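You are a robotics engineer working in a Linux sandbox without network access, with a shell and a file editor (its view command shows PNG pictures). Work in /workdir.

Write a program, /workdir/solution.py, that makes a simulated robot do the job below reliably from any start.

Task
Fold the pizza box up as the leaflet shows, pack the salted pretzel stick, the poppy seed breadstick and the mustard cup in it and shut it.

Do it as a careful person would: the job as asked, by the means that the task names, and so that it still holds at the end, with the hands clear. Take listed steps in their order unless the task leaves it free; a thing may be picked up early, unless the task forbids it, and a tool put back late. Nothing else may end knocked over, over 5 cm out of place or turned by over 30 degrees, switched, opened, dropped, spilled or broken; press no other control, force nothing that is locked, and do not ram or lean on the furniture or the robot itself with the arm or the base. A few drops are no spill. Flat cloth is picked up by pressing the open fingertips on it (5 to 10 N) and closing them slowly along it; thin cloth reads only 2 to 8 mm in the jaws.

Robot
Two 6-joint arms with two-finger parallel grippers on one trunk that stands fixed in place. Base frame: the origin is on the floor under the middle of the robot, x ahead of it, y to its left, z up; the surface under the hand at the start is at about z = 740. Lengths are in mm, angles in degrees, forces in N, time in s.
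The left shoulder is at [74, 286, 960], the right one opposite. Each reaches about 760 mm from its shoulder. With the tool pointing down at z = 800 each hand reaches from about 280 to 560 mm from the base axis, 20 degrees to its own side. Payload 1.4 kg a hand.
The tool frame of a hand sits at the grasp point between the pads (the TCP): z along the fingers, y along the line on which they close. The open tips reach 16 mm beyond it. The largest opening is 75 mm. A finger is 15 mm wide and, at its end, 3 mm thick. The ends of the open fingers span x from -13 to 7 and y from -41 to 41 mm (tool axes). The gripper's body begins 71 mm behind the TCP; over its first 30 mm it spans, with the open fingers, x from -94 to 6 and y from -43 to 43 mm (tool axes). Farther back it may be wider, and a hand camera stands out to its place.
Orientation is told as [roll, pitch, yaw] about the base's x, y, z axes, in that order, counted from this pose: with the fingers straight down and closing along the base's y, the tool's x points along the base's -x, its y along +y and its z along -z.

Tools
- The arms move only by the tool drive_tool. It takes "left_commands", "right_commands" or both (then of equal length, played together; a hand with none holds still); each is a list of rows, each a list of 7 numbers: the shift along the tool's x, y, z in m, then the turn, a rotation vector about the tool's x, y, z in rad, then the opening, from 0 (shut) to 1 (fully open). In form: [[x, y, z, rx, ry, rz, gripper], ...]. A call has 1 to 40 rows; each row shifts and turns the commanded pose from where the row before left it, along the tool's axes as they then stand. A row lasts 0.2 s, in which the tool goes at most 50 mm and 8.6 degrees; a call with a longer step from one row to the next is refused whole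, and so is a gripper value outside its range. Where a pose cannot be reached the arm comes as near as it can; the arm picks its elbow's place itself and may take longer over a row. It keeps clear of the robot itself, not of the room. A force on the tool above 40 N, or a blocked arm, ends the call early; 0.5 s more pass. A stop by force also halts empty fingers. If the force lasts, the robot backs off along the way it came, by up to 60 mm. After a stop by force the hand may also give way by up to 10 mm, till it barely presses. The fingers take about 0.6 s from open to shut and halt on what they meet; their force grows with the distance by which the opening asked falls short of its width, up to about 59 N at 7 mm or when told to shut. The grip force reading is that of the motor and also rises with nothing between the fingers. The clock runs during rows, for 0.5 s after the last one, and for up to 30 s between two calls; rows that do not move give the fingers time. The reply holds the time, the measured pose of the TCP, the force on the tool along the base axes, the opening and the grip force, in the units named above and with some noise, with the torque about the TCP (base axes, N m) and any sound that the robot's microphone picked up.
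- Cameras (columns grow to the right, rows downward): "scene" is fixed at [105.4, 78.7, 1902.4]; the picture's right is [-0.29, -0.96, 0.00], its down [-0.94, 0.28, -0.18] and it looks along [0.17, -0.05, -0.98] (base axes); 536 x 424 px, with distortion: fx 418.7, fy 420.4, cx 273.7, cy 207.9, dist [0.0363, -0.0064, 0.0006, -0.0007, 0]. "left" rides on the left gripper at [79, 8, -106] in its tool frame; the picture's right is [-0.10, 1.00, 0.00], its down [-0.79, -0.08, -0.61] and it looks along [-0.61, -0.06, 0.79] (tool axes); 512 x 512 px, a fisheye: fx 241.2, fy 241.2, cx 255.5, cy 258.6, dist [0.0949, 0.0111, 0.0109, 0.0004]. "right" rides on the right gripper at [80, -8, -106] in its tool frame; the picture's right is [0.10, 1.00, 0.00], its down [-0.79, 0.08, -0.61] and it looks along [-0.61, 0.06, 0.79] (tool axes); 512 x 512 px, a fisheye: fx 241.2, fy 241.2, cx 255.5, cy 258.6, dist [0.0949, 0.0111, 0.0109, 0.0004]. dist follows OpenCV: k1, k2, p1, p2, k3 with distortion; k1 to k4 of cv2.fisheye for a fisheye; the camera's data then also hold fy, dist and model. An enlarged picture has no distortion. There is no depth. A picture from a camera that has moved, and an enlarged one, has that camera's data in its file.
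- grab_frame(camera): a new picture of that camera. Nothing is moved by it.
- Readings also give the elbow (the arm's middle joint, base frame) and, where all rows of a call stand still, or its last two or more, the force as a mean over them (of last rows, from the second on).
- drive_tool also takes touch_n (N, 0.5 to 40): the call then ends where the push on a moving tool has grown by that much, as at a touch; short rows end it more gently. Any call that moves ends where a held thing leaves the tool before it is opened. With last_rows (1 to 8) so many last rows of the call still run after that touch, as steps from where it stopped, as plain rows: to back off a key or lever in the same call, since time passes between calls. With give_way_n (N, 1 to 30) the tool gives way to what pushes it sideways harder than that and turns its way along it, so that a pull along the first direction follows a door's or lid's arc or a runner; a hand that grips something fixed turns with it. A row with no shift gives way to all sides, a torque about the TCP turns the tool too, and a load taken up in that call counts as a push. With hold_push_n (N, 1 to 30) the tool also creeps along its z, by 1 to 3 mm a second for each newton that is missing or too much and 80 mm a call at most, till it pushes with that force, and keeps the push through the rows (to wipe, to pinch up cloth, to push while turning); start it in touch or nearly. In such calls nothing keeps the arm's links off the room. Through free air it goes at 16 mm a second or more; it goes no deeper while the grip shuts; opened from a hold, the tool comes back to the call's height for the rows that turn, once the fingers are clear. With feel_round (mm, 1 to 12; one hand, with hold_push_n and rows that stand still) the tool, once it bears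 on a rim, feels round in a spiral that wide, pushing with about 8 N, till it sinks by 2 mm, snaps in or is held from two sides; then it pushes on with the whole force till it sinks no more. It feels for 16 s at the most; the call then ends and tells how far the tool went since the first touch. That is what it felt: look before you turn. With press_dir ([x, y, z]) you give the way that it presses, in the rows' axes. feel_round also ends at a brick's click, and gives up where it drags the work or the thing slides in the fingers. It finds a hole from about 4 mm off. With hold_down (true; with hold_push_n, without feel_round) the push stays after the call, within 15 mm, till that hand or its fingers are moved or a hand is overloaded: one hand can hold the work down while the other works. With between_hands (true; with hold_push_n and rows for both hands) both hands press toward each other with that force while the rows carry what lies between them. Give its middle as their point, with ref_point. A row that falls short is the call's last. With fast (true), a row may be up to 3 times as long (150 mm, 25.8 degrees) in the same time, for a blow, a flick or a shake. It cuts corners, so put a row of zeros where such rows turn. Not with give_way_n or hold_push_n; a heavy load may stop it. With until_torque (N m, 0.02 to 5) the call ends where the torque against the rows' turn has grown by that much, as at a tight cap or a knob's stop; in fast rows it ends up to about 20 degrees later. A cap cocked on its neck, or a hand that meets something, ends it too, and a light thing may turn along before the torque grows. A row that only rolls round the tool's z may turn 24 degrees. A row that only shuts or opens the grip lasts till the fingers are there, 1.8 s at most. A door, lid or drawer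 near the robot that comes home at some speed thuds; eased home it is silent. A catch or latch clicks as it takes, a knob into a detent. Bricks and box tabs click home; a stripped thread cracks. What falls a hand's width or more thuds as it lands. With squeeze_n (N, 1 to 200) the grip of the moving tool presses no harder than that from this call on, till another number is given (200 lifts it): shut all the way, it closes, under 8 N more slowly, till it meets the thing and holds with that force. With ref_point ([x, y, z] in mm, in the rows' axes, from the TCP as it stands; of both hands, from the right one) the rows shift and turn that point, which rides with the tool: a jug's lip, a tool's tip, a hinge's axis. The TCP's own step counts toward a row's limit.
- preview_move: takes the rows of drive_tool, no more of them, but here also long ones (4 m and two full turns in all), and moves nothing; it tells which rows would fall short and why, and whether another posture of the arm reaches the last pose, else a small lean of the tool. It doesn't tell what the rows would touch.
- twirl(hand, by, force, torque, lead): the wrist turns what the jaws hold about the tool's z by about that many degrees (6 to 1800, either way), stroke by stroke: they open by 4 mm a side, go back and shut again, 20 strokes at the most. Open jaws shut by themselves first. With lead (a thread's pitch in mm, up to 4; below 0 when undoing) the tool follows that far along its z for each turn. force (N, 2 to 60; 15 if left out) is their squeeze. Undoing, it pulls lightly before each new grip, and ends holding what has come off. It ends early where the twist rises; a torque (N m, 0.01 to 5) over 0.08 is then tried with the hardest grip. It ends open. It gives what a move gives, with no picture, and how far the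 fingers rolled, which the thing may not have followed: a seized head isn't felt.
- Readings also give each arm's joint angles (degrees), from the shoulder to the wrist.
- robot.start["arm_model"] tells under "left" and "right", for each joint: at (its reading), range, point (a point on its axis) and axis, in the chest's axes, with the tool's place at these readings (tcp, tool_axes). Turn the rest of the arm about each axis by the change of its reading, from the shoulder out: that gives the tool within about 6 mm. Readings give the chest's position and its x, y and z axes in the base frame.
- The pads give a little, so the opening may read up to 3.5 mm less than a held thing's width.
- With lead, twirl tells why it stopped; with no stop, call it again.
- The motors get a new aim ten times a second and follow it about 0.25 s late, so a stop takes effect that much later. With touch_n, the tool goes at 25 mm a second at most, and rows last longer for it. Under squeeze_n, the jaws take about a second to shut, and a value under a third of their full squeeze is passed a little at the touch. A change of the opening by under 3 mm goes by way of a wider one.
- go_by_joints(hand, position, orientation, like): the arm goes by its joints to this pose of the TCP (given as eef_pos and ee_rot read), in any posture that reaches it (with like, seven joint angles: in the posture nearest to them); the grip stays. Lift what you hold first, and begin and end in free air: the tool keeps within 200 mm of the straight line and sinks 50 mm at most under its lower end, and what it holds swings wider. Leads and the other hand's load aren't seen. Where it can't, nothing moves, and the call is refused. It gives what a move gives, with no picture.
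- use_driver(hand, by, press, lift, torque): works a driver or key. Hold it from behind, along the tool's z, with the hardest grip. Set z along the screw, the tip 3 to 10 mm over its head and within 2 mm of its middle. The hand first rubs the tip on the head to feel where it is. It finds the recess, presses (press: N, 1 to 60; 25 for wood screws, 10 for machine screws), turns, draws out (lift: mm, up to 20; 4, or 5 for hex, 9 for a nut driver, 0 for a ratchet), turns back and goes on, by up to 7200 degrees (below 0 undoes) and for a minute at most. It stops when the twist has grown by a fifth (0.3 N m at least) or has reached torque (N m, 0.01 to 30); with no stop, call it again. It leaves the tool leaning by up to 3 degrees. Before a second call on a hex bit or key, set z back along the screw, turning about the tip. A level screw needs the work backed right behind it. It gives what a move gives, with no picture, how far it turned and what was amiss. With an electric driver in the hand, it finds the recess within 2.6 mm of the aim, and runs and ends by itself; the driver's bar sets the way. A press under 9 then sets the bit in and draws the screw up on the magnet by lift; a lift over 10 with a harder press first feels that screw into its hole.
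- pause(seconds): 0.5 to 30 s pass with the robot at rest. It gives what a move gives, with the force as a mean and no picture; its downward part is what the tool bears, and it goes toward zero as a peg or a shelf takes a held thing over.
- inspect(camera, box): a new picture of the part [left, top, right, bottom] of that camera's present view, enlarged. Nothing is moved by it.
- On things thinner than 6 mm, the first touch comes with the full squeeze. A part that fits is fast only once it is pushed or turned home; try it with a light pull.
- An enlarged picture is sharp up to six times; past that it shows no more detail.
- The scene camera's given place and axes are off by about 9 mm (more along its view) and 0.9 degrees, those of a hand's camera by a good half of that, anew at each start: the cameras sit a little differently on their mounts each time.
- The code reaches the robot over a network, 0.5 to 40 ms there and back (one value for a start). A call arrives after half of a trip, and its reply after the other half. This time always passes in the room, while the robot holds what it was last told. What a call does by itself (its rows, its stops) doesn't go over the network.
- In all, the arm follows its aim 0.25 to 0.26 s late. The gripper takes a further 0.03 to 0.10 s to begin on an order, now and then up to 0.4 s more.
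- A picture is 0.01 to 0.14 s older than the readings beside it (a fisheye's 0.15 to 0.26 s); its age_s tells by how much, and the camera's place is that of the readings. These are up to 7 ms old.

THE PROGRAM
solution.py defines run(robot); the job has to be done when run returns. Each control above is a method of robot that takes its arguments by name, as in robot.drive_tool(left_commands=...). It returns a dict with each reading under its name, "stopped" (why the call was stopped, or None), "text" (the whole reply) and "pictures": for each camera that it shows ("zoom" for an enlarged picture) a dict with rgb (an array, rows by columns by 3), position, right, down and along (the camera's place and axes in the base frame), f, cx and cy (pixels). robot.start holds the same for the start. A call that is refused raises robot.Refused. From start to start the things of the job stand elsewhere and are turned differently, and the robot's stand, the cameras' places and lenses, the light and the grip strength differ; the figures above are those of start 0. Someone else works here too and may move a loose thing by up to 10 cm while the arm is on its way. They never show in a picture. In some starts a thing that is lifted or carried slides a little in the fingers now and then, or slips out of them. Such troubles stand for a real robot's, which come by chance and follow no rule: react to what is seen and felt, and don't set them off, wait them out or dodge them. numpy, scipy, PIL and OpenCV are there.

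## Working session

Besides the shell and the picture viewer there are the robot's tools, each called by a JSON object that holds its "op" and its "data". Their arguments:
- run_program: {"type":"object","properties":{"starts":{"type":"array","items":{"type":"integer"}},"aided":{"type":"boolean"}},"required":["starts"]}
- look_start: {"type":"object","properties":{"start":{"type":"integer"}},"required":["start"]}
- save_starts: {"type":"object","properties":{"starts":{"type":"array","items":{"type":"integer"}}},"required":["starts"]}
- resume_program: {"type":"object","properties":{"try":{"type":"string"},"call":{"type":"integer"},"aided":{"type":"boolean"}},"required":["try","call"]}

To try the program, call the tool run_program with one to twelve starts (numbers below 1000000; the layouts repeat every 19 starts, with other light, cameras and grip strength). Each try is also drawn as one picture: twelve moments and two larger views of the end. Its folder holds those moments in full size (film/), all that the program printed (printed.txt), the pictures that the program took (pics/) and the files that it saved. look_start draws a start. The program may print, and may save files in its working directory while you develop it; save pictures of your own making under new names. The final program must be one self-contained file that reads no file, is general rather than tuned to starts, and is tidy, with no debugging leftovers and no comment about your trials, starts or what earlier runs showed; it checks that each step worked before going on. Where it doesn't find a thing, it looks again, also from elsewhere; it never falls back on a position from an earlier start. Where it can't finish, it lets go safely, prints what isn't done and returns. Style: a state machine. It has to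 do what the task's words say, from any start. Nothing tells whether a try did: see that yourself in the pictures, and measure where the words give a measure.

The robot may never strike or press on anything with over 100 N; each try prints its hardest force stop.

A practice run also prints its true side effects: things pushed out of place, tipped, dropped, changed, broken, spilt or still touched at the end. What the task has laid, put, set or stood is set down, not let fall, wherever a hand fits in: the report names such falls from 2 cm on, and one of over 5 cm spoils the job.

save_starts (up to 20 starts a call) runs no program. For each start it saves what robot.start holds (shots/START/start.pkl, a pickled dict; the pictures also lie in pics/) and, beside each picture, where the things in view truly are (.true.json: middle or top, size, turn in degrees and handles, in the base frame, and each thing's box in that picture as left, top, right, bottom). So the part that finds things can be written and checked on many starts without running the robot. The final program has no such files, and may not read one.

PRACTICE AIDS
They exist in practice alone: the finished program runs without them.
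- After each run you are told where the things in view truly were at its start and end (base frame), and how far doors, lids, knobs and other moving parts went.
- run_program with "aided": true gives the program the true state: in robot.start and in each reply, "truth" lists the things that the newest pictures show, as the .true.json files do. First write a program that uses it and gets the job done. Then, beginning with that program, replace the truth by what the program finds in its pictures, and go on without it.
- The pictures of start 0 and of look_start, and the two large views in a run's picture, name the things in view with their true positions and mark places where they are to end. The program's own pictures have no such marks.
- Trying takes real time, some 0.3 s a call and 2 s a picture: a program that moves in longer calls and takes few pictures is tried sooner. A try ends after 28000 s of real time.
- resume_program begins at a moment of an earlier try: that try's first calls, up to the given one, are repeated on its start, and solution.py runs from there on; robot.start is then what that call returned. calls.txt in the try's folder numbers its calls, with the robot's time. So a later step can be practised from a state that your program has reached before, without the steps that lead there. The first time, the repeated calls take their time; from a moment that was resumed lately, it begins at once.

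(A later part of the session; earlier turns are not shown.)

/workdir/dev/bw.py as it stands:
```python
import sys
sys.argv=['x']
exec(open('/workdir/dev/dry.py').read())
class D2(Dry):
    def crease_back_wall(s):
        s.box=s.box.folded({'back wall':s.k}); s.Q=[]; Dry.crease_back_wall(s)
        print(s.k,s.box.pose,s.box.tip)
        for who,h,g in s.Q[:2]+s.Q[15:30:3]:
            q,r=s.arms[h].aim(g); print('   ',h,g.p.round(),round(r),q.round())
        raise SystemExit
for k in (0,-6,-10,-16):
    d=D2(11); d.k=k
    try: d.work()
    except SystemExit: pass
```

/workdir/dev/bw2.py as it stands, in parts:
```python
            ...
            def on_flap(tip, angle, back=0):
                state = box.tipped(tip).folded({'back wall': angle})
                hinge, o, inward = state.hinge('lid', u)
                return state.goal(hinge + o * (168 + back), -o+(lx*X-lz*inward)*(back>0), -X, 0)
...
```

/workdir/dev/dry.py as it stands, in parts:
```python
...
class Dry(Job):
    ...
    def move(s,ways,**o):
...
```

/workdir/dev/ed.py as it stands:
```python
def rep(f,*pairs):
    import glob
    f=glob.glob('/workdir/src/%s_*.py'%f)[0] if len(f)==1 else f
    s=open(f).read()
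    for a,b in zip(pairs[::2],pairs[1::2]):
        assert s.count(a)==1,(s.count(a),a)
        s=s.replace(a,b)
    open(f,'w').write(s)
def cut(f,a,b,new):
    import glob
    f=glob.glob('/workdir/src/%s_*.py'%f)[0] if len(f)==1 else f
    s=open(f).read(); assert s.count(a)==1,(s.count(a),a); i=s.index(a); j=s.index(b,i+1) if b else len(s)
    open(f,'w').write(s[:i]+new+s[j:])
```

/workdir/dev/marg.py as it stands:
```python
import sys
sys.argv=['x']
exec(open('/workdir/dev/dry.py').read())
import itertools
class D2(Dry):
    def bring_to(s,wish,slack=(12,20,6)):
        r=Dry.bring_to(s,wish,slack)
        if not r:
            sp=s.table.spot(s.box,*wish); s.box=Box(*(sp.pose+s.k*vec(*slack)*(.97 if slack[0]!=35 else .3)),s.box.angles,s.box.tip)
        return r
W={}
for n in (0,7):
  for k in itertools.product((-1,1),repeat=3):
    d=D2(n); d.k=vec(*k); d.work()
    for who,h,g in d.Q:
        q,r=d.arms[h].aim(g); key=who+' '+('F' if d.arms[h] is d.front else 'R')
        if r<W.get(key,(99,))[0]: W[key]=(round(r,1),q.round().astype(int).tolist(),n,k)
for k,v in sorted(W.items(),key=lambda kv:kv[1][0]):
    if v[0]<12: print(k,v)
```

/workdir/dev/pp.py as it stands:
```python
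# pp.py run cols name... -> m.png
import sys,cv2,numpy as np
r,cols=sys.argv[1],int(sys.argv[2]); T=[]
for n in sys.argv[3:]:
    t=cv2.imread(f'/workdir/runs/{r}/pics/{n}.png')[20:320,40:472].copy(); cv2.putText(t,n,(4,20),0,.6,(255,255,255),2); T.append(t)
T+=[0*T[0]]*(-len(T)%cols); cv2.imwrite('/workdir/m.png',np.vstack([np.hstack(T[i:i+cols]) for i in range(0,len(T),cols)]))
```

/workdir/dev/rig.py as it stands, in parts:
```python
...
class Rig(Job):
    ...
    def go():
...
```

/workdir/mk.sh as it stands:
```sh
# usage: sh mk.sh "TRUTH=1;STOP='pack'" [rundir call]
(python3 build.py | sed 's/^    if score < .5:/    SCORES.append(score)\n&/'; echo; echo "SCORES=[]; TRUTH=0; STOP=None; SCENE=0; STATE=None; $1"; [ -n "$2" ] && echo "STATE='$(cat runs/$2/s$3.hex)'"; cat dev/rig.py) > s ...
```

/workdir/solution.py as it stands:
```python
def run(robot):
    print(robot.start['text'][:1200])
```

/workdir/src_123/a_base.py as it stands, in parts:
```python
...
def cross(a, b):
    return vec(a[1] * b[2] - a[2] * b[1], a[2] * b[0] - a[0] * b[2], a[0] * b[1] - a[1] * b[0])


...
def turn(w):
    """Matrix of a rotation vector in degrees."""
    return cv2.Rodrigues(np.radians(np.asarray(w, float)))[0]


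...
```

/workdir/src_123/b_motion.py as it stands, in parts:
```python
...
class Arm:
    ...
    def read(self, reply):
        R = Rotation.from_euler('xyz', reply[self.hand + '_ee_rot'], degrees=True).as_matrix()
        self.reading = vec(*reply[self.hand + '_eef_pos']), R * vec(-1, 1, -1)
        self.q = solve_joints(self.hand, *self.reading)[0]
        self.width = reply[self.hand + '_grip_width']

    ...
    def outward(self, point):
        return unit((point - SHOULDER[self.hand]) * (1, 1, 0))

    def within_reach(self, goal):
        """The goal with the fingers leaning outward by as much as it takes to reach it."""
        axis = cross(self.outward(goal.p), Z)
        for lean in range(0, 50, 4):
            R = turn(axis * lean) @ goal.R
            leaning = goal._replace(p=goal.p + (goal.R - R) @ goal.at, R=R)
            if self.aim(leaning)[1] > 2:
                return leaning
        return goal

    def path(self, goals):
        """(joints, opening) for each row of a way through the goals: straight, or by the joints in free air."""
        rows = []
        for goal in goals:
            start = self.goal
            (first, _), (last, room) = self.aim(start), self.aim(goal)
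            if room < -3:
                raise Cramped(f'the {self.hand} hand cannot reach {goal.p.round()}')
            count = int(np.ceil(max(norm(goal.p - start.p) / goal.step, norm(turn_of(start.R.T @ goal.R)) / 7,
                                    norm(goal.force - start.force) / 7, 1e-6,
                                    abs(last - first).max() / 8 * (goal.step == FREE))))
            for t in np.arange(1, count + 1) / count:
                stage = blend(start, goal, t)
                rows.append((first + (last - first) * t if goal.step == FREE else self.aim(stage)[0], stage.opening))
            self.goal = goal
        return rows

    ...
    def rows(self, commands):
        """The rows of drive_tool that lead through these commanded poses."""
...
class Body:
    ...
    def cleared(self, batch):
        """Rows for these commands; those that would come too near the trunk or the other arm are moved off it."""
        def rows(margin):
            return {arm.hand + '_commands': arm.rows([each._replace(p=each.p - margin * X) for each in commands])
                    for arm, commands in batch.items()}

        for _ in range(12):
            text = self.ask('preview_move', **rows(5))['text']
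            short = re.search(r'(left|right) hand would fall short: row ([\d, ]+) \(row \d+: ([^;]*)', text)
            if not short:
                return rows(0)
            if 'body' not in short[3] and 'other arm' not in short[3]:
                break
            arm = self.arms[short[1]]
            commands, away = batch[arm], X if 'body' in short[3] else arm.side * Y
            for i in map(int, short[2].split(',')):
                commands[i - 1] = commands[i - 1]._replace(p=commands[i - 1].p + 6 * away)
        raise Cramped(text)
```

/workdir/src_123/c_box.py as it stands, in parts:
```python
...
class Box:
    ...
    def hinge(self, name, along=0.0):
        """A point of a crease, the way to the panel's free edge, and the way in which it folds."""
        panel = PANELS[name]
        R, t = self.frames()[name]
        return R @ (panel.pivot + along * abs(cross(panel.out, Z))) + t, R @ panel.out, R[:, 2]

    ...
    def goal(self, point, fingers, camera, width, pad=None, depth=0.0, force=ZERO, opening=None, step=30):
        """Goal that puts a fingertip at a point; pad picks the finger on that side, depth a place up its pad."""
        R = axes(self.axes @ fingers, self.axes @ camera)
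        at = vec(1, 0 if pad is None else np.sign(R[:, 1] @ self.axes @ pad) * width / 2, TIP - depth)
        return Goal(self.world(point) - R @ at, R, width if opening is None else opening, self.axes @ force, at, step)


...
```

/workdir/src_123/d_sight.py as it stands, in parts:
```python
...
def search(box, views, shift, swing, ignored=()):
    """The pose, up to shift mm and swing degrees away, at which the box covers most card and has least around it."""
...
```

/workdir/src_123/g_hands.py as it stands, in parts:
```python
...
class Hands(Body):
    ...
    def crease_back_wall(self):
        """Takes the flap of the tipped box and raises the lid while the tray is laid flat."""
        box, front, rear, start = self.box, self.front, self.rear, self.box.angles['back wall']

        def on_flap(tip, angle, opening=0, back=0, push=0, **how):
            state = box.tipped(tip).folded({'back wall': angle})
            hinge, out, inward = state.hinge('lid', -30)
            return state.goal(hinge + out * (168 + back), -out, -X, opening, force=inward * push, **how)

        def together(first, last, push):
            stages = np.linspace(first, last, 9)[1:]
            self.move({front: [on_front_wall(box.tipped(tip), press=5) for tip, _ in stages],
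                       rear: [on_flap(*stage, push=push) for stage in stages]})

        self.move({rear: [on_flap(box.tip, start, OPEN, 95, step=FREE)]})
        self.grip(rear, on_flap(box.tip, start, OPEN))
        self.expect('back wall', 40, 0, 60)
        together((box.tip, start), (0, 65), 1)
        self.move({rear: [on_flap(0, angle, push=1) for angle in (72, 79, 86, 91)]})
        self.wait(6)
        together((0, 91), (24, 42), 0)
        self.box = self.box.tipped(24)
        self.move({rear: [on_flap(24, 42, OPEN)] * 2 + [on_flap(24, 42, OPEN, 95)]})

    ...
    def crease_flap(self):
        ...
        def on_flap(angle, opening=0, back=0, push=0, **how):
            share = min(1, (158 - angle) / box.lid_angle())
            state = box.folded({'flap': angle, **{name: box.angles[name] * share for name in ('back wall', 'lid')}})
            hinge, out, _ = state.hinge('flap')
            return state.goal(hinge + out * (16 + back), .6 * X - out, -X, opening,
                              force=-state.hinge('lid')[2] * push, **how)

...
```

View /workdir/runs/123_start128/film.png

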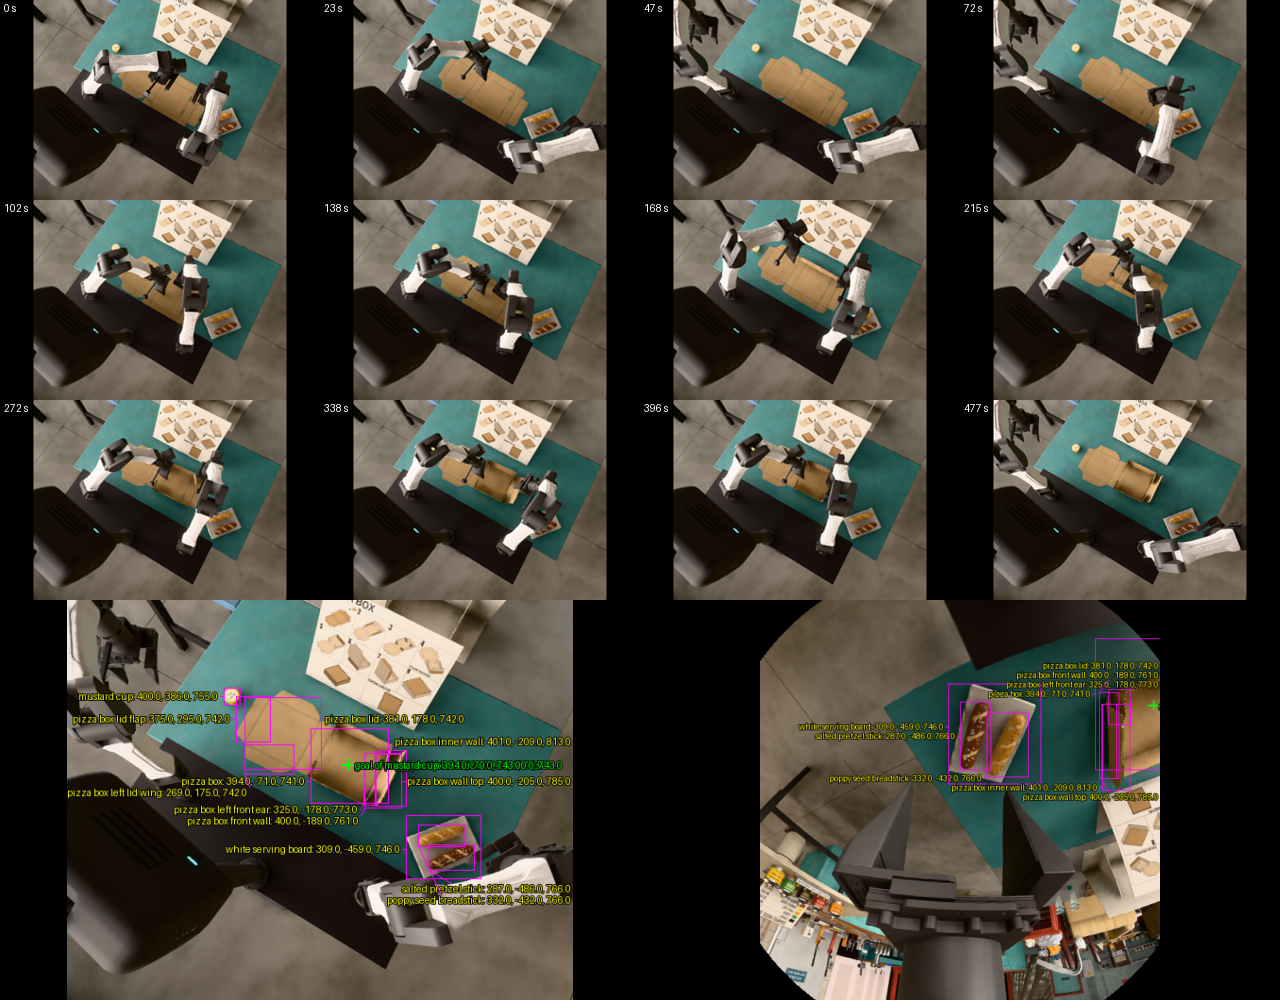

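```bash
cd /workdir && cat > e.py <<'EOF'
exec(open('dev/ed.py').read())
cut('b', "    def within_reach(self, goal):", "    def path(", '''    def within_reach(self, goal, most=48):
        """The goal with the fingers leaning by as much as it takes to reach it, by choice outward."""
        out = self.outward(goal.p)
        for lean, axis in product(range(0, most + 1, 4), (cross(out, Z), cross(Z, out), out, -out, Z, -Z)):
            R = turn(axis * lean) @ goal.R
            leaning = goal._replace(p=goal.p + (goal.R - R) @ goal.at, R=R)
            if self.aim(leaning)[1] > 2:
                return leaning
        return goal

''')
rep('b', """            start = self.goal
            (first, _)""", """            start, goal = self.goal, goal if self.aim(goal)[1] > 0 else self.within_reach(goal, 12)
            (first, _)""",
"""            if not short:
                return rows(0)
            if 'body' not in short[3] and 'other arm' not in short[3]:
                break
""", """            if not short or not re.search('body|other arm', short[3]):
                return rows(0)
""")
rep('g', "state.hinge('lid', -30)", "state.hinge('lid')",
 "self.move({rear: [on_flap(box.tip, start, OPEN, 95, step=FREE)]})", "self.go({rear: on_flap(box.tip, start, OPEN, 95)})")
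EOF
python3 e.py && python3 dev/dry.py 2>&1 | grep -v "{}" | grep -v "{'sight_from .': ([^)]*)}"; python3 dev/bw.py | grep -A2 "^-\?[0-9]"; python3 dev/marg.py; sh mk.sh "SCENE=0;STOP='fold_wings'"
```

```text
0 [380. -70.  35.] 24
    left [ 205.  182. 1084.] 19 [  6. -43. 123.  70. -42.  41.]
    left [ 205.  182. 1084.] 19 [  6. -43. 123.  70. -42.  41.]
--
-6 [380. -70.  35.] 24
    left [ 193.  199. 1056.] 14 [ 22. -45. 132.  75. -54.  22.]
    left [ 193.  199. 1056.] 14 [ 22. -45. 132.  75. -54.  22.]
--
-10 [380. -70.  35.] 24
    left [ 186.  209. 1037.] 7 [ 33. -42. 137.  82. -60.   3.]
    left [ 186.  209. 1037.] 7 [ 33. -42. 137.  82. -60.   3.]
--
-16 [380. -70.  35.] 24
    left [ 178.  221. 1008.] 2 [ 41. -37. 142.  86. -58. -10.]
    left [ 178.  221. 1008.] 2 [ 41. -37. 142.  86. -58. -10.]
roll_inner_wall F (np.float64(0.1), [15, 47, 69, 88, -49, -32], 7, (1, 1, -1))
sweep_over F (1.4, [24, 70, 33, 79, 25, 67], 0, (1, 1, 1))
look_over_box R (2.0, [-6, 38, 36, 86, -19, -6], 0, (1, 1, -1))
ferry R (2.0, [35, 46, 36, 86, 1, -111], 7, (1, -1, 1))
look_along_lid R (np.float64(2.1), [16, -13, 90, 86, 12, -97], 7, (1, 1, 1))
crease_ear R (2.2, [-20, 66, 36, 66, -9, 16], 0, (1, 1, -1))
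sight_from R (np.float64(2.4), [14, -13, 115, 61, 18, 116], 7, (1, 1, 1))
open_and_rise R (2.5, [55, 62, 37, 77, 4, 48], 7, (-1, 1, 1))
seek F (np.float64(3.3), [-20, 24, 70, 85, 0, 20], 0, (-1, -1, -1))
seek R (np.float64(3.3), [20, 24, 70, 85, 0, -20], 0, (-1, -1, -1))
put_down R (3.3, [55, 62, 40, 74, 4, 48], 7, (-1, 1, 1))
pinch_up F (3.4, [32, 65, 40, 77, 2, 61], 0, (1, 1, 1))
ferry F (np.float64(3.4), [30, 47, 69, 61, 5, -115], 0, (1, 1, 1))
put_down F (np.float64(3.4), [30, 54, 76, 48, 5, -115], 0, (1, 1, 1))
open_and_rise F (np.float64(3.4), [30, 46, 68, 63, 5, -115], 0, (1, 1, 1))
crease_lid R (np.float64(3.7), [-24, 49, 71, 85, 59, 38], 7, (-1, -1, 1))
close_in F (np.float64(4.3), [-23, 49, 46, 84, 0, -62], 0, (-1, -1, -1))
crease_back_wall R (np.float64(4.6), [-30, -10, 83, 84, -10, 67], 0, (-1, -1, -1))
sight_from F (np.float64(4.8), [12, -14, 116, 61, 18, 113], 0, (-1, -1, -1))
park R (np.float64(5.2), [-44, 1, 91, 83, 0, 14], 7, (1, 1, 1))
park F (np.float64(5.2), [44, 1, 91, 83, 0, -14], 7, (1, 1, 1))
hold R (6.2, [-33, 63, 47, 49, -26, 32], 0, (1, -1, -1))
release R (6.2, [-33, 63, 47, 49, -26, 32], 0, (1, -1, -1))
crease_wing R (np.float64(6.4), [24, 2, 70, 82, 14, 28], 7, (1, 1, 1))
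crease_ear F (8.3, [11, 58, 52, 60, 10, -7], 0, (1, 1, 1))
together R (np.float64(8.4), [-41, 24, 73, 80, -1, 76], 0, (-1, -1, -1))
crease_front_wall R (8.7, [61, 51, 52, 71, -1, 25], 7, (1, 1, -1))
pick_up F (np.float64(11.6), [-11, 40, 81, 56, -5, 106], 0, (1, 1, 1))
```

{"op": "run_program", "data": {"starts": [125,128], "aided": true}}

```text
start 125: the program ran to its end; ended at 539 s after 430 calls; force stops 0; side effects: snack box front is still touched; snack box inner is still touched; picture: runs/125_start125/film.png
truly, at the start (base frame, mm): pizza box middle [409.0, 7.0, 741.0], turned 16.0 degrees; salted pretzel stick middle [393.0, -417.0, 766.0], turned 133.0 degrees; pizza box inside top [408.0, 8.0, 743.0], turned 16.0 degrees; poppy seed breadstick middle [446.0, -371.0, 766.0], turned 128.0 degrees; mustard cup middle [575.0, 519.0, 755.0], turned 124.0 degrees; pizza box back wall middle [373.0, 129.0, 741.0], turned to -0.0 degrees (shut 90.0, open 0.0); pizza box left back ear middle [256.0, 94.0, 741.0], turned to 0.0 degrees (shut 90.0, open 0.0); pizza box left front ear middle [327.0, -150.0, 741.0], turned to -0.0 degrees (shut 90.0, open 0.0); pizza box lid middle [339.0, 246.0, 741.0], turned to 0.0 degrees (shut 90.0, open 0.0); pizza box left lid wing middle [231.0, 218.0, 741.0], turned to 0.0 degrees (shut 90.0, open 0.0); pizza box left side middle [292.0, -28.0, 741.0], turned to 0.0 degrees (shut 90.0, open 0.0); pizza box right back ear middle [491.0, 162.0, 741.0], turned to 0.0 degrees (shut 90.0, open 0.0); pizza box front wall middle [445.0, -116.0, 741.0], turned to -0.0 degrees (shut 90.0, open 0.0); pizza box wall top middle [453.0, -143.0, 741.0], turned to -0.0 degrees (shut 90.0, open 0.0);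 pizza box inner wall middle [461.0, -171.0, 741.0], turned to 0.0 degrees (shut 90.0, open 0.0); pizza box right lid wing middle [446.0, 281.0, 741.0], turned to 0.0 degrees (shut 90.0, open 0.0)
truly, at the end (base frame, mm): pizza box middle [374.0, -89.0, 779.0], turned 34.0 degrees; salted pretzel stick middle [393.0, -417.0, 766.0], turned 133.0 degrees; pizza box inside top [373.0, -88.0, 781.0], turned 34.0 degrees; poppy seed breadstick middle [446.0, -371.0, 766.0], turned 128.0 degrees; mustard cup middle [575.0, 519.0, 755.0], turned 124.0 degrees; pizza box inner wall middle [429.0, -170.0, 768.0], turned to 95.6 degrees (shut 90.0, open 0.0); pizza box front wall middle [432.0, -175.0, 765.0], turned to 89.5 degrees (shut 90.0, open 0.0); pizza box wall top middle [435.0, -181.0, 790.0], turned to 85.0 degrees (shut 90.0, open 0.0); pizza box left front ear middle [374.0, -210.0, 767.0], turned to 89.6 degrees (shut 90.0, open 0.0); pizza box right front ear middle [486.0, -135.0, 767.0], turned to 89.6 degrees (shut 90.0, open 0.0); pizza box lid flap middle [248.0, 100.0, 1047.0], turned to 0.2 degrees (shut 90.0, open 0.0); pizza box left side middle [299.0, -151.0, 803.0], turned to 89.0 degrees (shut 90.0, open 0.0); pizza box right side middle [460.0, -43.0, 803.0], turned to 89.0 degrees (shut 90.0, open 0.0); pizza box right lid wing middle [372.0, 115.0, 948.0], turned to 0.1 degrees (shut 90.0, open 0.0); pizza box lid middle [280.0, 51.0, 945.0], turned to 0.1 degrees (shut 90.0, open 0.0); pizza box right back ear middle [386.0, 16.0, 840.0], turned to 93.5 degrees (shut 90.0, open 0.0)
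truly, parts that move: pizza box back wall turns from 90 (shut) to 0 (open) degrees: -0 at the start, -3.4 to 0.1 on the way, -3.4 at the end; pizza box left back ear turns from 90 (shut) to 0 (open) degrees: 0 at the start, -4.5 to 155.3 on the way, 91 at the end; pizza box left front ear turns from 90 (shut) to 0 (open) degrees: -0 at the start, -4.6 to 137.4 on the way, 89.6 at the end; pizza box lid turns from 90 (shut) to 0 (open) degrees: 0 at the start, -2 to 12.4 on the way, 0.1 at the end; pizza box left lid wing turns from 90 (shut) to 0 (open) degrees: 0 at the start, 0 to 0.3 on the way, 0.2 at the end; pizza box left side turns from 90 (shut) to 0 (open) degrees: 0 at the start, 0 to 136.8 on the way, 89 at the end; pizza box right back ear turns from 90 (shut) to 0 (open) degrees: 0 at the start, -7.4 to 162.3 on the way, 93.5 at the end; pizza box front wall turns from 90 (shut) to 0 (open) degrees: -0 at the start, -0 to 91.5 on the way, 89.5 at the end
dict_values([1, 8, 4, 5, 2]) t 538 cpu 24 clicks 2

start 128: the program ran to its end; ended at 464 s after 405 calls; force stops 0; side effects: snack box front is still touched; snack box inner is still touched; picture: runs/125_start128/film.png
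truly, at the start (base frame, mm): pizza box middle [302.0, -114.0, 741.0], turned -3.0 degrees; salted pretzel stick middle [287.0, -486.0, 766.0], turned 143.0 degrees; pizza box inside top [302.0, -113.0, 743.0], turned -3.0 degrees; poppy seed breadstick middle [332.0, -432.0, 766.0], turned 138.0 degrees; mustard cup middle [400.0, 386.0, 755.0], turned -14.0 degrees; pizza box wall top middle [295.0, -270.0, 741.0], turned to -0.0 degrees (shut 90.0, open 0.0); pizza box inner wall middle [293.0, -299.0, 741.0], turned to 0.0 degrees (shut 90.0, open 0.0); pizza box front wall middle [296.0, -241.0, 741.0], turned to -0.0 degrees (shut 90.0, open 0.0); pizza box back wall middle [307.0, 13.0, 741.0], turned to -0.0 degrees (shut 90.0, open 0.0); pizza box left back ear middle [186.0, 18.0, 741.0], turned to 0.0 degrees (shut 90.0, open 0.0); pizza box left front ear middle [174.0, -236.0, 741.0], turned to -0.0 degrees (shut 90.0, open 0.0); pizza box left side middle [180.0, -109.0, 741.0], turned to 0.0 degrees (shut 90.0, open 0.0); pizza box right front ear middle [418.0, -247.0, 741.0], turned to -0.0 degrees (shut 90.0, open 0.0); pizza box right back ear middle [429.0, 7.0, 741.0], turned to 0.0 degrees (shut 90.0, open 0.0); pizza box lid middle [313.0, 135.0, 741.0], turned to 0.0 degrees (shut 90.0, open 0.0); pizza box right side middle [424.0, -120.0, 741.0], turned to 0.0 degrees (shut 90.0, open 0.0)
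truly, at the end (base frame, mm): pizza box middle [386.0, -80.0, 780.0], turned 34.0 degrees; salted pretzel stick middle [287.0, -486.0, 766.0], turned 143.0 degrees; pizza box inside top [385.0, -79.0, 782.0], turned 34.0 degrees; poppy seed breadstick middle [332.0, -432.0, 766.0], turned 138.0 degrees; mustard cup middle [400.0, 386.0, 755.0], turned -14.0 degrees; pizza box inner wall middle [441.0, -161.0, 768.0], turned to 93.0 degrees (shut 90.0, open 0.0); pizza box front wall middle [444.0, -165.0, 765.0], turned to 89.5 degrees (shut 90.0, open 0.0); pizza box wall top middle [448.0, -171.0, 790.0], turned to 87.5 degrees (shut 90.0, open 0.0); pizza box left front ear middle [387.0, -201.0, 767.0], turned to 89.6 degrees (shut 90.0, open 0.0); pizza box right front ear middle [498.0, -125.0, 767.0], turned to 89.6 degrees (shut 90.0, open 0.0); pizza box lid flap middle [259.0, 106.0, 1049.0], turned to 0.0 degrees (shut 90.0, open 0.0); pizza box left side middle [311.0, -142.0, 803.0], turned to 89.1 degrees (shut 90.0, open 0.0); pizza box right side middle [471.0, -33.0, 803.0], turned to 89.1 degrees (shut 90.0, open 0.0); pizza box lid middle [291.0, 58.0, 947.0], turned to 0.1 degrees (shut 90.0, open 0.0); pizza box right lid wing middle [383.0, 123.0, 950.0], turned to 0.0 degrees (shut 90.0, open 0.0); pizza box right back ear middle [398.0, 24.0, 840.0], turned to 95.9 degrees (shut 90.0, open 0.0)
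truly, parts that move: pizza box wall top turns from 90 (shut) to 0 (open) degrees: -0 at the start, -0 to 97 on the way, 87.5 at the end; pizza box inner wall turns from 90 (shut) to 0 (open) degrees: 0 at the start, 0 to 109.5 on the way, 93 at the end; pizza box front wall turns from 90 (shut) to 0 (open) degrees: -0 at the start, -0 to 92.6 on the way, 89.5 at the end; pizza box back wall turns from 90 (shut) to 0 (open) degrees: -0 at the start, -3.5 to 0.6 on the way, -3.5 at the end; pizza box left back ear turns from 90 (shut) to 0 (open) degrees: 0 at the start, -3.8 to 153.5 on the way, 89.8 at the end; pizza box left front ear turns from 90 (shut) to 0 (open) degrees: -0 at the start, -3.8 to 143.1 on the way, 89.6 at the end; pizza box left side turns from 90 (shut) to 0 (open) degrees: 0 at the start, 0 to 136.4 on the way, 89.1 at the end; pizza box right front ear turns from 90 (shut) to 0 (open) degrees: -0 at the start, -7.8 to 146.1 on the way, 89.6 at the end
dict_values([1, 6, 3, 4, 2]) t 464 cpu 22 clicks 2
```

```bash
cd /workdir && sed -n '/== fold_back_wall/,$p' runs/125_start125/log.txt | cut -c1-200; echo; sed -n '/== fold_front_wall/,/== fold_back_wall/p' runs/125_start128/log.txt | cut -c1-200 | head -48; head -4 runs/125_start128/log.txt | cut -c1-600;  grep -v "preview_move\|drive_tool" runs/123_start128/calls.txt | tail -42 | tr '\n' ';'; ls runs/123_start128/pics/*.png | tail -22 | xargs -n1 basename | tr '\n' ' '
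```

```text
== fold_back_wall 397 t=495
 look 401 [385.6 -56.7 0.4] ERR [9.4 14.1 1.1] fbe+3 top+5 in-5 | 
 405 take_box r(6 -100 105) L(-1 2 -3) F(1 1 -2)4 w49.7 
 407 grip r(3 -101 21) L(2 3 1) F(0 0 0)2 w8.7 box=(376, -72, -1, 0)
 409 swing_bo r(56 -99 20) L(6 -3 0) F(-1 1 -3)8 w8.5 bw=-3 box=(380, -100, 34, 40)
 look 412 [373.5 -67.6 35.7] bw=-5 ERR [7.2 12.8 1.2] fbe+3 top+5 in-6 | lid=-2
 416 grip l(1 319 -19) L(-1 1 2) F(-1 -4 1)2 w2.1 
 418 together r(4 -87 17) L(1 1 -2) F(0 -3 -5)4 w8.5 l(-1 254 -42) L(1 -2 5) F(0 -1 1)3 w2.1 lid=12 box=(366, -82, 34, 0)
 420 crease_b l(0 194 39) L(0 -3 2) F(0 -1 1)10 w2.1 lid=10
 423 together r(4 -92 20) L(1 0 0) F(0 -2 -6)9 w8.5 l(1 292 41) L(-1 -1 1) F(-1 -2 0)5 w2.1 lid=0 box=(369, -87, 35, 24)
 425 crease_b l(1 335 211) L(-1 0 0) F(-1 -1 -1)5 w74.8 
== fold_back_wall 425 t=535
 427 swing_bo r(6 -100 24) L(2 -2 0) F(0 -1 -5)6 w8.5 box=(374, -89, 34, 22)
 look 430 [380.1 -67.6 35.3] bw=38 ERR [10.3 15. 1.5] fbe+3 top+4 in-6 | 

== fold_front_wall 259 t=296
 look 263 [389.8 -59.2 2.2] ERR [-0. 5.4 0.6] | 
 265 hold r(-6 -123 5) L(1 -1 -2) F(0 0 -19)20 w0.0 
 267 crease_f l(-97 56 97) L(0 -1 -2) F(0 -1 -1)8 w45.1 H21 
 269 grip l(-100 57 24) L(3 -2 2) F(0 1 1)2 w2.2 H21 ns=87
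 271 crease_f l(-100 9 117) L(3 -2 0) F(0 -2 2)14 w2.2 H20 fw=38 bw=-3 nfe=83 box=(390, -87, 2, 38)
 274 crease_f l(-98 39 79) L(1 -2 -1) F(0 -1 -2)5 w2.2 H20 fw=21 nfe=81 box=(390, -71, 2, 21)
 276 release r(-11 -196 102) L(1 1 -1) F(0 1 -1)2 w0.0 box=(391, -73, 2, 20)
 278 crease_f l(-98 55 96) L(0 0 0) F(0 0 0)5 w45.1 fw=19 bw=0 ns=80 box=(390, -69, 2, 0)
== fold_front_wall 278 t=325
 look 282 [389.9 -62.6 2.3] fw=19 ERR [-0.5 6.4 0.6] | 
 284 hold l(-13 74 5) L(3 1 -2) F(0 1 -18)18 w0.0 
 look 285 [389.8 -63.6 2.3] ERR [-0.6 5.8 0.7] | 
 287 curl_fro r(-1 -152 68) L(3 -4 1) F(0 0 3)7 w35.8 H19 top=5 in=4 fw=52
 289 curl_fro r(-1 -133 41) L(1 0 1) F(0 2 2)4 w2.6 H19 top=3 in=1
 291 curl_fro r(-1 -101 52) L(1 -3 1) F(0 2 0)7 w2.6 H19 top=8 fw=91 nfe=93 ns=78 ffe=93
 294 curl_fro r(-1 -123 48) L(1 -4 -2) F(0 -4 -2)3 w2.6 H19 top=40 fw=66 nfe=83 ffe=83
 296 curl_fro r(-1 -140 34) L(1 -3 -3) F(0 -3 -4)8 w2.6 H20 top=76 in=4 fw=39 nfe=81
 298 curl_fro r(0 -144 29) L(0 -5 -7) F(1 -3 -6)10 w2.6 H19 top=90 in=6 fw=31
 301 curl_fro r(0 -115 106) L(0 -3 1) F(0 0 -1)7 w40.3 H19 top=52 in=2 fw=38
 303 release l(-14 73 80) L(0 2 -1) F(0 0 0)2 w0.0 
== fold_front_wall 303 t=362
 look 307 [390.6 -63.4 2.3] fw=36 top=55 ERR [0.4 6. 0.7] top+4 fw-3 | 
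 309 hold l(-13 74 5) L(3 1 -2) F(0 0 -14)17 w0.0 
 look 310 [390.5 -64.5 2.3] ERR [0.3 4.9 0.6] top+4 fw-3 | 
 312 roll_inn r(-1 -108 41) L(1 -2 1) F(0 2 1)7 w74.9 H17 top=50 fw=82 nfe=88 ffe=89
 314 roll_inn r(-1 -104 41) L(1 -1 2) F(0 3 0)5 w74.9 H17 top=47 fw=89 nfe=97 ffe=98
 316 roll_inn r(-1 -63 79) L(1 -2 0) F(0 2 0)7 w53.1 H17 top=52 fw=93 nfe=104 ffe=105
 318 roll_inn r(-1 -63 79) L(1 -2 0) F(0 2 1)4 w53.1 H17 
 320 roll_inn r(-1 -63 79) L(1 -2 0) F(0 1 0)2 w53.1 H17 
 322 roll_inn r(0 -59 71) L(0 -1 -2) F(0 2 -2)3 w50.9 H17 top=60 in=5 nfe=107 ns=81 ffe=108 fs=80
 324 roll_inn r(-1 -56 61) L(1 -2 -3) F(0 0 -5)6 w49.0 H17 top=70 in=10 nfe=109 ns=84 ffe=110 fs=84
 326 roll_inn r(-1 -56 60) L(1 -2 -2) F(0 0 -6)6 w49.0 H17 
 328 roll_inn r(0 -56 60) L(0 -2 -2) F(0 0 -6)6 w49.0 H17 top=72
 330 roll_inn r(0 -59 49) L(0 1 2) F(0 -2 -8)7 w49.0 H17 top=88 in=12 fw=89 nfe=106 ns=91 ffe=108 fs=91
 332 roll_inn r(0 -59 48) L(0 -2 -6) F(0 -3 -13)14 w46.4 H17 in=14 nfe=103 ffe=106
 334 roll_inn r(1 -62 46) L(-1 -3 -13) F(0 -4 -15)15 w41.6 H17 top=83 in=24
 336 roll_inn r(1 -62 46) L(-1 -3 -13) F(0 -4 -15)16 w41.3 H17 ffe=104
 338 roll_inn r(1 -63 46) L(-1 -3 -13) F(0 -4 -15)16 w41.3 H16 nfe=101
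 340 roll_inn r(0 -71 42) L(0 -1 -17) F(0 -3 -15)14 w33.3 H16 top=77 in=43 nfe=90 ns=88 ffe=99
 342 roll_inn r(0 -80 19) L(0 0 0) F(0 -3 -5)5 w24.3 H17 top=97 in=60 ns=90 ffe=90
 344 roll_inn r(0 -80 12) L(0 0 0) F(0 -2 -4)6 w24.6 H17 top=90 in=71 fs=89
 346 roll_inn r(-1 -77 3) L(1 -2 4) F(0 -3 -2)7 w24.6 H18 top=81 in=81 ns=88
 !! 348 ['stopped in row 1 (right hand): the held thing left the tool; the commanded pose is now the measured one']
 348 roll_inn r(-1 -81 4) L(1 1 3) F(0 -2 -3)0 w24.3 H1 top=76 in=86 box=(390, -73, 2, 0)
 352 roll_inn r(-1 -84 3) L(1 5 4) F(0 -1 -3)5 w24.3 l(-11 75 5) L(2 1 -2) F(0 0 -15)15 w0.0 
 354 roll_inn r(-1 -84 3) L(1 4 4) F(0 -1 -2)5 w24.3 H15 
 356 seat_tab r(-2 -106 6) L(2 4 5) F(0 1 2)4 w8.3 H16 top=71 in=110
== survey 0 t=0
misses [3.2 1.5 3.3 3.3 1.4 1.8 1.4 1.7 1.1 2.1 1.6 1.4 2.4 2.4 2.3 3. 4.3 2. 4.1 4. 1.6] [array([9.2, 8.9, 9.2, 8.2, 9. , 8.9, 8. , 9. , 8.8, 9.4, 9.3]), array([9.3, 9.4, 8.6, 8.2, 9.3, 9.3, 8. , 9. , 8.1, 8.9])] [2, 2]
[301. -109.8 -1.8] [[0.33, 0.07, -0.53, 2.46, 1.48, -2.8, 0.02, 0.04, 0.55, 0.67, 3.34, -2.15, -2.98, 0.46, -0.53, 0.08, -3.67, -1.22, -4.18, 0.14, -0.21, -0.17], [0.72, -0.03, 0.11, -1.21, 0.08, 4.14, 0.04, 0.04, 0.55, 0.69, -1.21, 1.48, 0.18, -0.01, -0.57, 0.18, 4.74, -1.79, -3.63, -0.19, 0.1, 0.0]] 150 [array([5. , 7.7]), array([6.5, 7.3])]
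== fold_sides 78 t=87
143 146.6 s grab_frame;156 168.1 s grab_frame;157 168.1 s grab_frame;160 172.3 s grab_frame;167 184.6 s pause;174 192.9 s grab_frame;175 193.0 s grab_frame;178 197.8 s grab_frame;185 215.0 s pause;192 223.5 s grab_frame;193 223.5 s grab_frame;196 225.2 s grab_frame;197 225.2 s grab_frame;208 241.8 s pause;219 257.9 s pause;226 263.3 s grab_frame;227 263.3 s grab_frame;238 278.0 s pause;249 290.6 s pause;256 296.1 s grab_frame;257 296.2 s grab_frame;260 298.9 s grab_frame;261 298.9 s grab_frame;270 318.6 s pause;279 329.0 s grab_frame;280 329.0 s grab_frame;283 333.7 s grab_frame;290 346.7 s pause;297 356.8 s pause;304 364.6 s grab_frame;305 364.6 s grab_frame;308 370.1 s grab_frame;357 398.9 s pause;380 419.1 s grab_frame;381 419.1 s grab_frame;384 425.0 s grab_frame;401 440.4 s grab_frame;402 440.5 s grab_frame;405 445.6 s grab_frame;422 460.5 s grab_frame;423 460.6 s grab_frame;426 465.8 s grab_frame;222_left.png 254_right.png 255_left.png 286_right.png 287_left.png 290_right.png 291_left.png 311_right.png 312_left.png 315_right.png 338_right.png 339_left.png 342_right.png 417_right.png 418_left.png 421_right.png 438_right.png 439_left.png 443_right.png 460_right.png 461_left.png 465_right.png 
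```

```bash
cd /workdir && python3 dev/pp.py 123_start128 3 312_left 315_right 338_right 339_left 342_right 417_right 418_left 421_right 443_right; sed -n 308,405p runs/123_start128/calls.txt | grep -v preview | cut -d' ' -f1,2,4 | cut -c1-14 | tr '\n' ';'
```

```text
308 370.1 grab;310 375.4 driv;312 376.2 driv;314 377.6 driv;316 378.3 driv;318 379.1 driv;320 380.2 driv;322 380.9 driv;324 381.6 driv;326 383.0 driv;328 383.9 driv;330 384.7 driv;332 385.9 driv;334 386.7 driv;336 387.9 driv;338 389.1 driv;340 389.8 driv;342 390.6 driv;344 391.3 driv;346 392.0 driv;348 392.7 driv;350 393.4 driv;352 394.1 driv;354 394.9 driv;356 396.4 driv;357 398.9 paus;359 401.4 driv;361 402.1 driv;363 404.5 driv;365 406.8 driv;367 410.1 driv;369 411.4 driv;371 412.4 driv;373 413.9 driv;375 414.8 driv;377 416.9 driv;379 419.0 driv;380 419.1 grab;381 419.1 grab;383 425.0 driv;384 425.0 grab;386 428.9 driv;388 431.5 driv;390 432.8 driv;392 433.7 driv;394 435.3 driv;396 436.2 driv;398 438.3 driv;400 440.4 driv;401 440.4 grab;402 440.5 grab;404 445.6 driv;405 445.6 grab;
```

View /workdir/m.png

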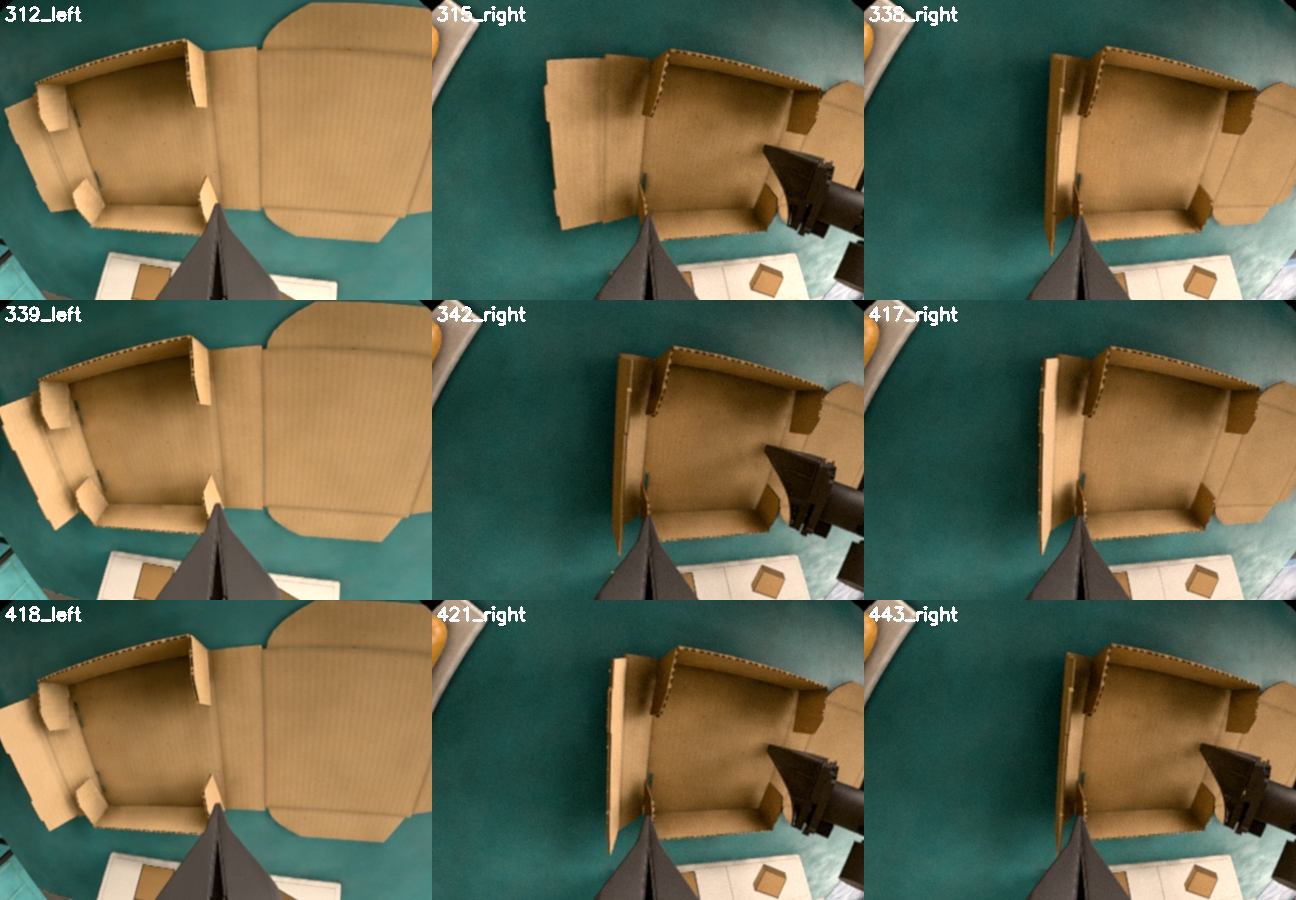

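```bash
cd /workdir && cat > dev/probe2.py <<'EOF'
def run(robot):
    import cv2, numpy as np
    r=robot.start
    print([r[k] for k in ('right_eef_pos','right_ee_rot','right_grip_width','right_ft_force')])
    T={};I=[]
    for c in ('right','left'):
        g=robot.grab_frame(camera=c); I.append(g['pictures'][c]['rgb'][...,::-1]); T.update({t['name'][10:]:t.get('now') for t in g['truth']})
    print({k:v for k,v in T.items() if 'wall' in k or 'front' in k}); cv2.imwrite('p.png',np.hstack(I))
EOF
cp dev/probe2.py solution.py
```

```text
(no output)
```

{"op": "resume_program", "data": {"try": "123_start128", "call": 312, "aided": true}}

```text
start 128: the program ran to its end; ended at 376 s after 2 calls; force stops 0; side effects: snack box is still touched; snack box front is still touched; picture: runs/126_start128/film.png
truly, at the start (base frame, mm): pizza box middle [302.0, -114.0, 741.0], turned -3.0 degrees; salted pretzel stick middle [287.0, -486.0, 766.0], turned 143.0 degrees; pizza box inside top [302.0, -113.0, 743.0], turned -3.0 degrees; poppy seed breadstick middle [332.0, -432.0, 766.0], turned 138.0 degrees; mustard cup middle [400.0, 386.0, 755.0], turned -14.0 degrees; pizza box wall top middle [295.0, -270.0, 741.0], turned to -0.0 degrees (shut 90.0, open 0.0); pizza box inner wall middle [293.0, -299.0, 741.0], turned to 0.0 degrees (shut 90.0, open 0.0); pizza box front wall middle [296.0, -241.0, 741.0], turned to -0.0 degrees (shut 90.0, open 0.0); pizza box back wall middle [307.0, 13.0, 741.0], turned to -0.0 degrees (shut 90.0, open 0.0); pizza box left back ear middle [186.0, 18.0, 741.0], turned to 0.0 degrees (shut 90.0, open 0.0); pizza box left front ear middle [174.0, -236.0, 741.0], turned to -0.0 degrees (shut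 90.0, open 0.0); pizza box left side middle [180.0, -109.0, 741.0], turned to 0.0 degrees (shut 90.0, open 0.0); pizza box right front ear middle [418.0, -247.0, 741.0], turned to -0.0 degrees (shut 90.0, open 0.0); pizza box right back ear middle [429.0, 7.0, 741.0], turned to 0.0 degrees (shut 90.0, open 0.0); pizza box lid middle [313.0, 135.0, 741.0], turned to 0.0 degrees (shut 90.0, open 0.0); pizza box right side middle [424.0, -120.0, 741.0], turned to 0.0 degrees (shut 90.0, open 0.0)
truly, at the end (base frame, mm): pizza box middle [393.0, -71.0, 741.0], turned 2.0 degrees; salted pretzel stick middle [287.0, -486.0, 766.0], turned 143.0 degrees; pizza box inside top [393.0, -70.0, 743.0], turned 2.0 degrees; poppy seed breadstick middle [332.0, -432.0, 766.0], turned 138.0 degrees; mustard cup middle [400.0, 386.0, 755.0], turned -14.0 degrees; pizza box inner wall middle [396.0, -151.0, 815.0], turned to 1.3 degrees (shut 90.0, open 0.0); pizza box wall top middle [397.0, -171.0, 795.0], turned to 45.2 degrees (shut 90.0, open 0.0); pizza box back wall middle [388.0, 56.0, 741.0], turned to 0.1 degrees (shut 90.0, open 0.0); pizza box front wall middle [397.0, -173.0, 767.0], turned to 88.8 degrees (shut 90.0, open 0.0); pizza box left back ear middle [315.0, 24.0, 773.0], turned to 89.7 degrees (shut 90.0, open 0.0); pizza box right back ear middle [464.0, 26.0, 772.0], turned to 98.3 degrees (shut 90.0, open 0.0); pizza box left front ear middle [323.0, -169.0, 773.0], turned to 96.4 degrees (shut 90.0, open 0.0); pizza box right front ear middle [470.0, -163.0, 773.0], turned to 96.3 degrees (shut 90.0, open 0.0); pizza box left side middle [291.0, -75.0, 767.0], turned to 77.3 degrees (shut 90.0, open 0.0); pizza box right side middle [495.0, -67.0,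 767.0], turned to 77.6 degrees (shut 90.0, open 0.0); pizza box lid middle [383.0, 178.0, 742.0], turned to -0.1 degrees (shut 90.0, open 0.0)
truly, parts that move: pizza box wall top turns from 90 (shut) to 0 (open) degrees: -0 at the start, -0 to 86.3 on the way, 45.2 at the end; pizza box inner wall turns from 90 (shut) to 0 (open) degrees: 0 at the start, 0 to 8.4 on the way, 1.3 at the end; pizza box front wall turns from 90 (shut) to 0 (open) degrees: -0 at the start, -0 to 90.8 on the way, 88.8 at the end; pizza box back wall turns from 90 (shut) to 0 (open) degrees: -0 at the start, -2.6 to 0.2 on the way, 0.1 at the end; pizza box left back ear turns from 90 (shut) to 0 (open) degrees: 0 at the start, -3.2 to 153 on the way, 89.7 at the end; pizza box left front ear turns from 90 (shut) to 0 (open) degrees: -0 at the start, -3.3 to 144.7 on the way, 96.4 at the end; pizza box left side turns from 90 (shut) to 0 (open) degrees: 0 at the start, 0 to 136.1 on the way, 77.3 at the end; pizza box right front ear turns from 90 (shut) to 0 (open) degrees: -0 at the start, -8.6 to 147.2 on the way, 96.3 at the end
[[397.2, -163.9, 824.2], [53.7, 5.0, -0.5], 74.9, [-5.6, -2.8, -0.4]]
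{'inner wall': 1.3, 'wall top': 45.2, 'back wall': 0.1, 'front wall': 88.8, 'left front ear': 96.4, 'right front ear': 96.3}
```

{"op": "resume_program", "data": {"try": "123_start128", "call": 320, "aided": true}}

```text
start 128: the program ran to its end; ended at 380 s after 2 calls; force stops 0; side effects: snack box is still touched; snack box roll is still touched; snack box inner is still touched; picture: runs/127_start128/film.png
truly, at the start (base frame, mm): pizza box middle [302.0, -114.0, 741.0], turned -3.0 degrees; salted pretzel stick middle [287.0, -486.0, 766.0], turned 143.0 degrees; pizza box inside top [302.0, -113.0, 743.0], turned -3.0 degrees; poppy seed breadstick middle [332.0, -432.0, 766.0], turned 138.0 degrees; mustard cup middle [400.0, 386.0, 755.0], turned -14.0 degrees; pizza box wall top middle [295.0, -270.0, 741.0], turned to -0.0 degrees (shut 90.0, open 0.0); pizza box inner wall middle [293.0, -299.0, 741.0], turned to 0.0 degrees (shut 90.0, open 0.0); pizza box front wall middle [296.0, -241.0, 741.0], turned to -0.0 degrees (shut 90.0, open 0.0); pizza box back wall middle [307.0, 13.0, 741.0], turned to -0.0 degrees (shut 90.0, open 0.0); pizza box left back ear middle [186.0, 18.0, 741.0], turned to 0.0 degrees (shut 90.0, open 0.0); pizza box left front ear middle [174.0, -236.0, 741.0], turned to -0.0 degrees (shut 90.0, open 0.0); pizza box left side middle [180.0, -109.0, 741.0], turned to 0.0 degrees (shut 90.0, open 0.0); pizza box right front ear middle [418.0, -247.0, 741.0], turned to -0.0 degrees (shut 90.0, open 0.0); pizza box right back ear middle [429.0, 7.0, 741.0], turned to 0.0 degrees (shut 90.0, open 0.0); pizza box lid middle [313.0, 135.0, 741.0], turned to 0.0 degrees (shut 90.0, open 0.0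); pizza box right side middle [424.0, -120.0, 741.0], turned to 0.0 degrees (shut 90.0, open 0.0)
truly, at the end (base frame, mm): pizza box middle [393.0, -71.0, 741.0], turned 2.0 degrees; salted pretzel stick middle [287.0, -486.0, 766.0], turned 143.0 degrees; pizza box inside top [393.0, -69.0, 743.0], turned 2.0 degrees; poppy seed breadstick middle [332.0, -432.0, 766.0], turned 138.0 degrees; mustard cup middle [400.0, 386.0, 755.0], turned -14.0 degrees; pizza box inner wall middle [396.0, -147.0, 813.0], turned to -0.4 degrees (shut 90.0, open 0.0); pizza box wall top middle [397.0, -169.0, 795.0], turned to 50.4 degrees (shut 90.0, open 0.0); pizza box back wall middle [388.0, 56.0, 741.0], turned to 0.1 degrees (shut 90.0, open 0.0); pizza box front wall middle [397.0, -172.0, 767.0], turned to 90.5 degrees (shut 90.0, open 0.0); pizza box left back ear middle [316.0, 24.0, 772.0], turned to 89.7 degrees (shut 90.0, open 0.0); pizza box right back ear middle [463.0, 26.0, 772.0], turned to 98.3 degrees (shut 90.0, open 0.0); pizza box right front ear middle [470.0, -161.0, 772.0], turned to 99.8 degrees (shut 90.0, open 0.0); pizza box left front ear middle [324.0, -167.0, 772.0], turned to 99.9 degrees (shut 90.0, open 0.0); pizza box left side middle [292.0, -75.0, 767.0], turned to 78.5 degrees (shut 90.0, open 0.0); pizza box right side middle [495.0, -67.0, 767.0], turned to 78.6 degrees (shut 90.0, open 0.0); pizza box lid middle [383.0, 178.0, 742.0], turned to -0.1 degrees (shut 90.0, open 0.0)
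truly, parts that move: pizza box wall top turns from 90 (shut) to 0 (open) degrees: -0 at the start, -0 to 50.4 on the way, 50.4 at the end; pizza box inner wall turns from 90 (shut) to 0 (open) degrees: 0 at the start, -1.6 to 1.3 on the way, -0.4 at the end; pizza box front wall turns from 90 (shut) to 0 (open) degrees: -0 at the start, -0 to 91.9 on the way, 90.5 at the end; pizza box back wall turns from 90 (shut) to 0 (open) degrees: -0 at the start, -0 to 0.1 on the way, 0.1 at the end; pizza box left back ear turns from 90 (shut) to 0 (open) degrees: 0 at the start, 0 to 89.7 on the way, 89.7 at the end; pizza box left front ear turns from 90 (shut) to 0 (open) degrees: -0 at the start, -0 to 99.9 on the way, 99.9 at the end; pizza box left side turns from 90 (shut) to 0 (open) degrees: 0 at the start, 0 to 78.5 on the way, 78.5 at the end; pizza box right front ear turns from 90 (shut) to 0 (open) degrees: -0 at the start, -0 to 99.8 on the way, 99.8 at the end
[[398.7, -156.2, 824.1], [32.9, 3.5, -1.9], 51.8, [1.0, -2.5, 4.3]]
{'inner wall': -0.4, 'wall top': 50.4, 'back wall': 0.1, 'front wall': 90.5, 'right front ear': 99.8, 'left front ear': 99.9}
```

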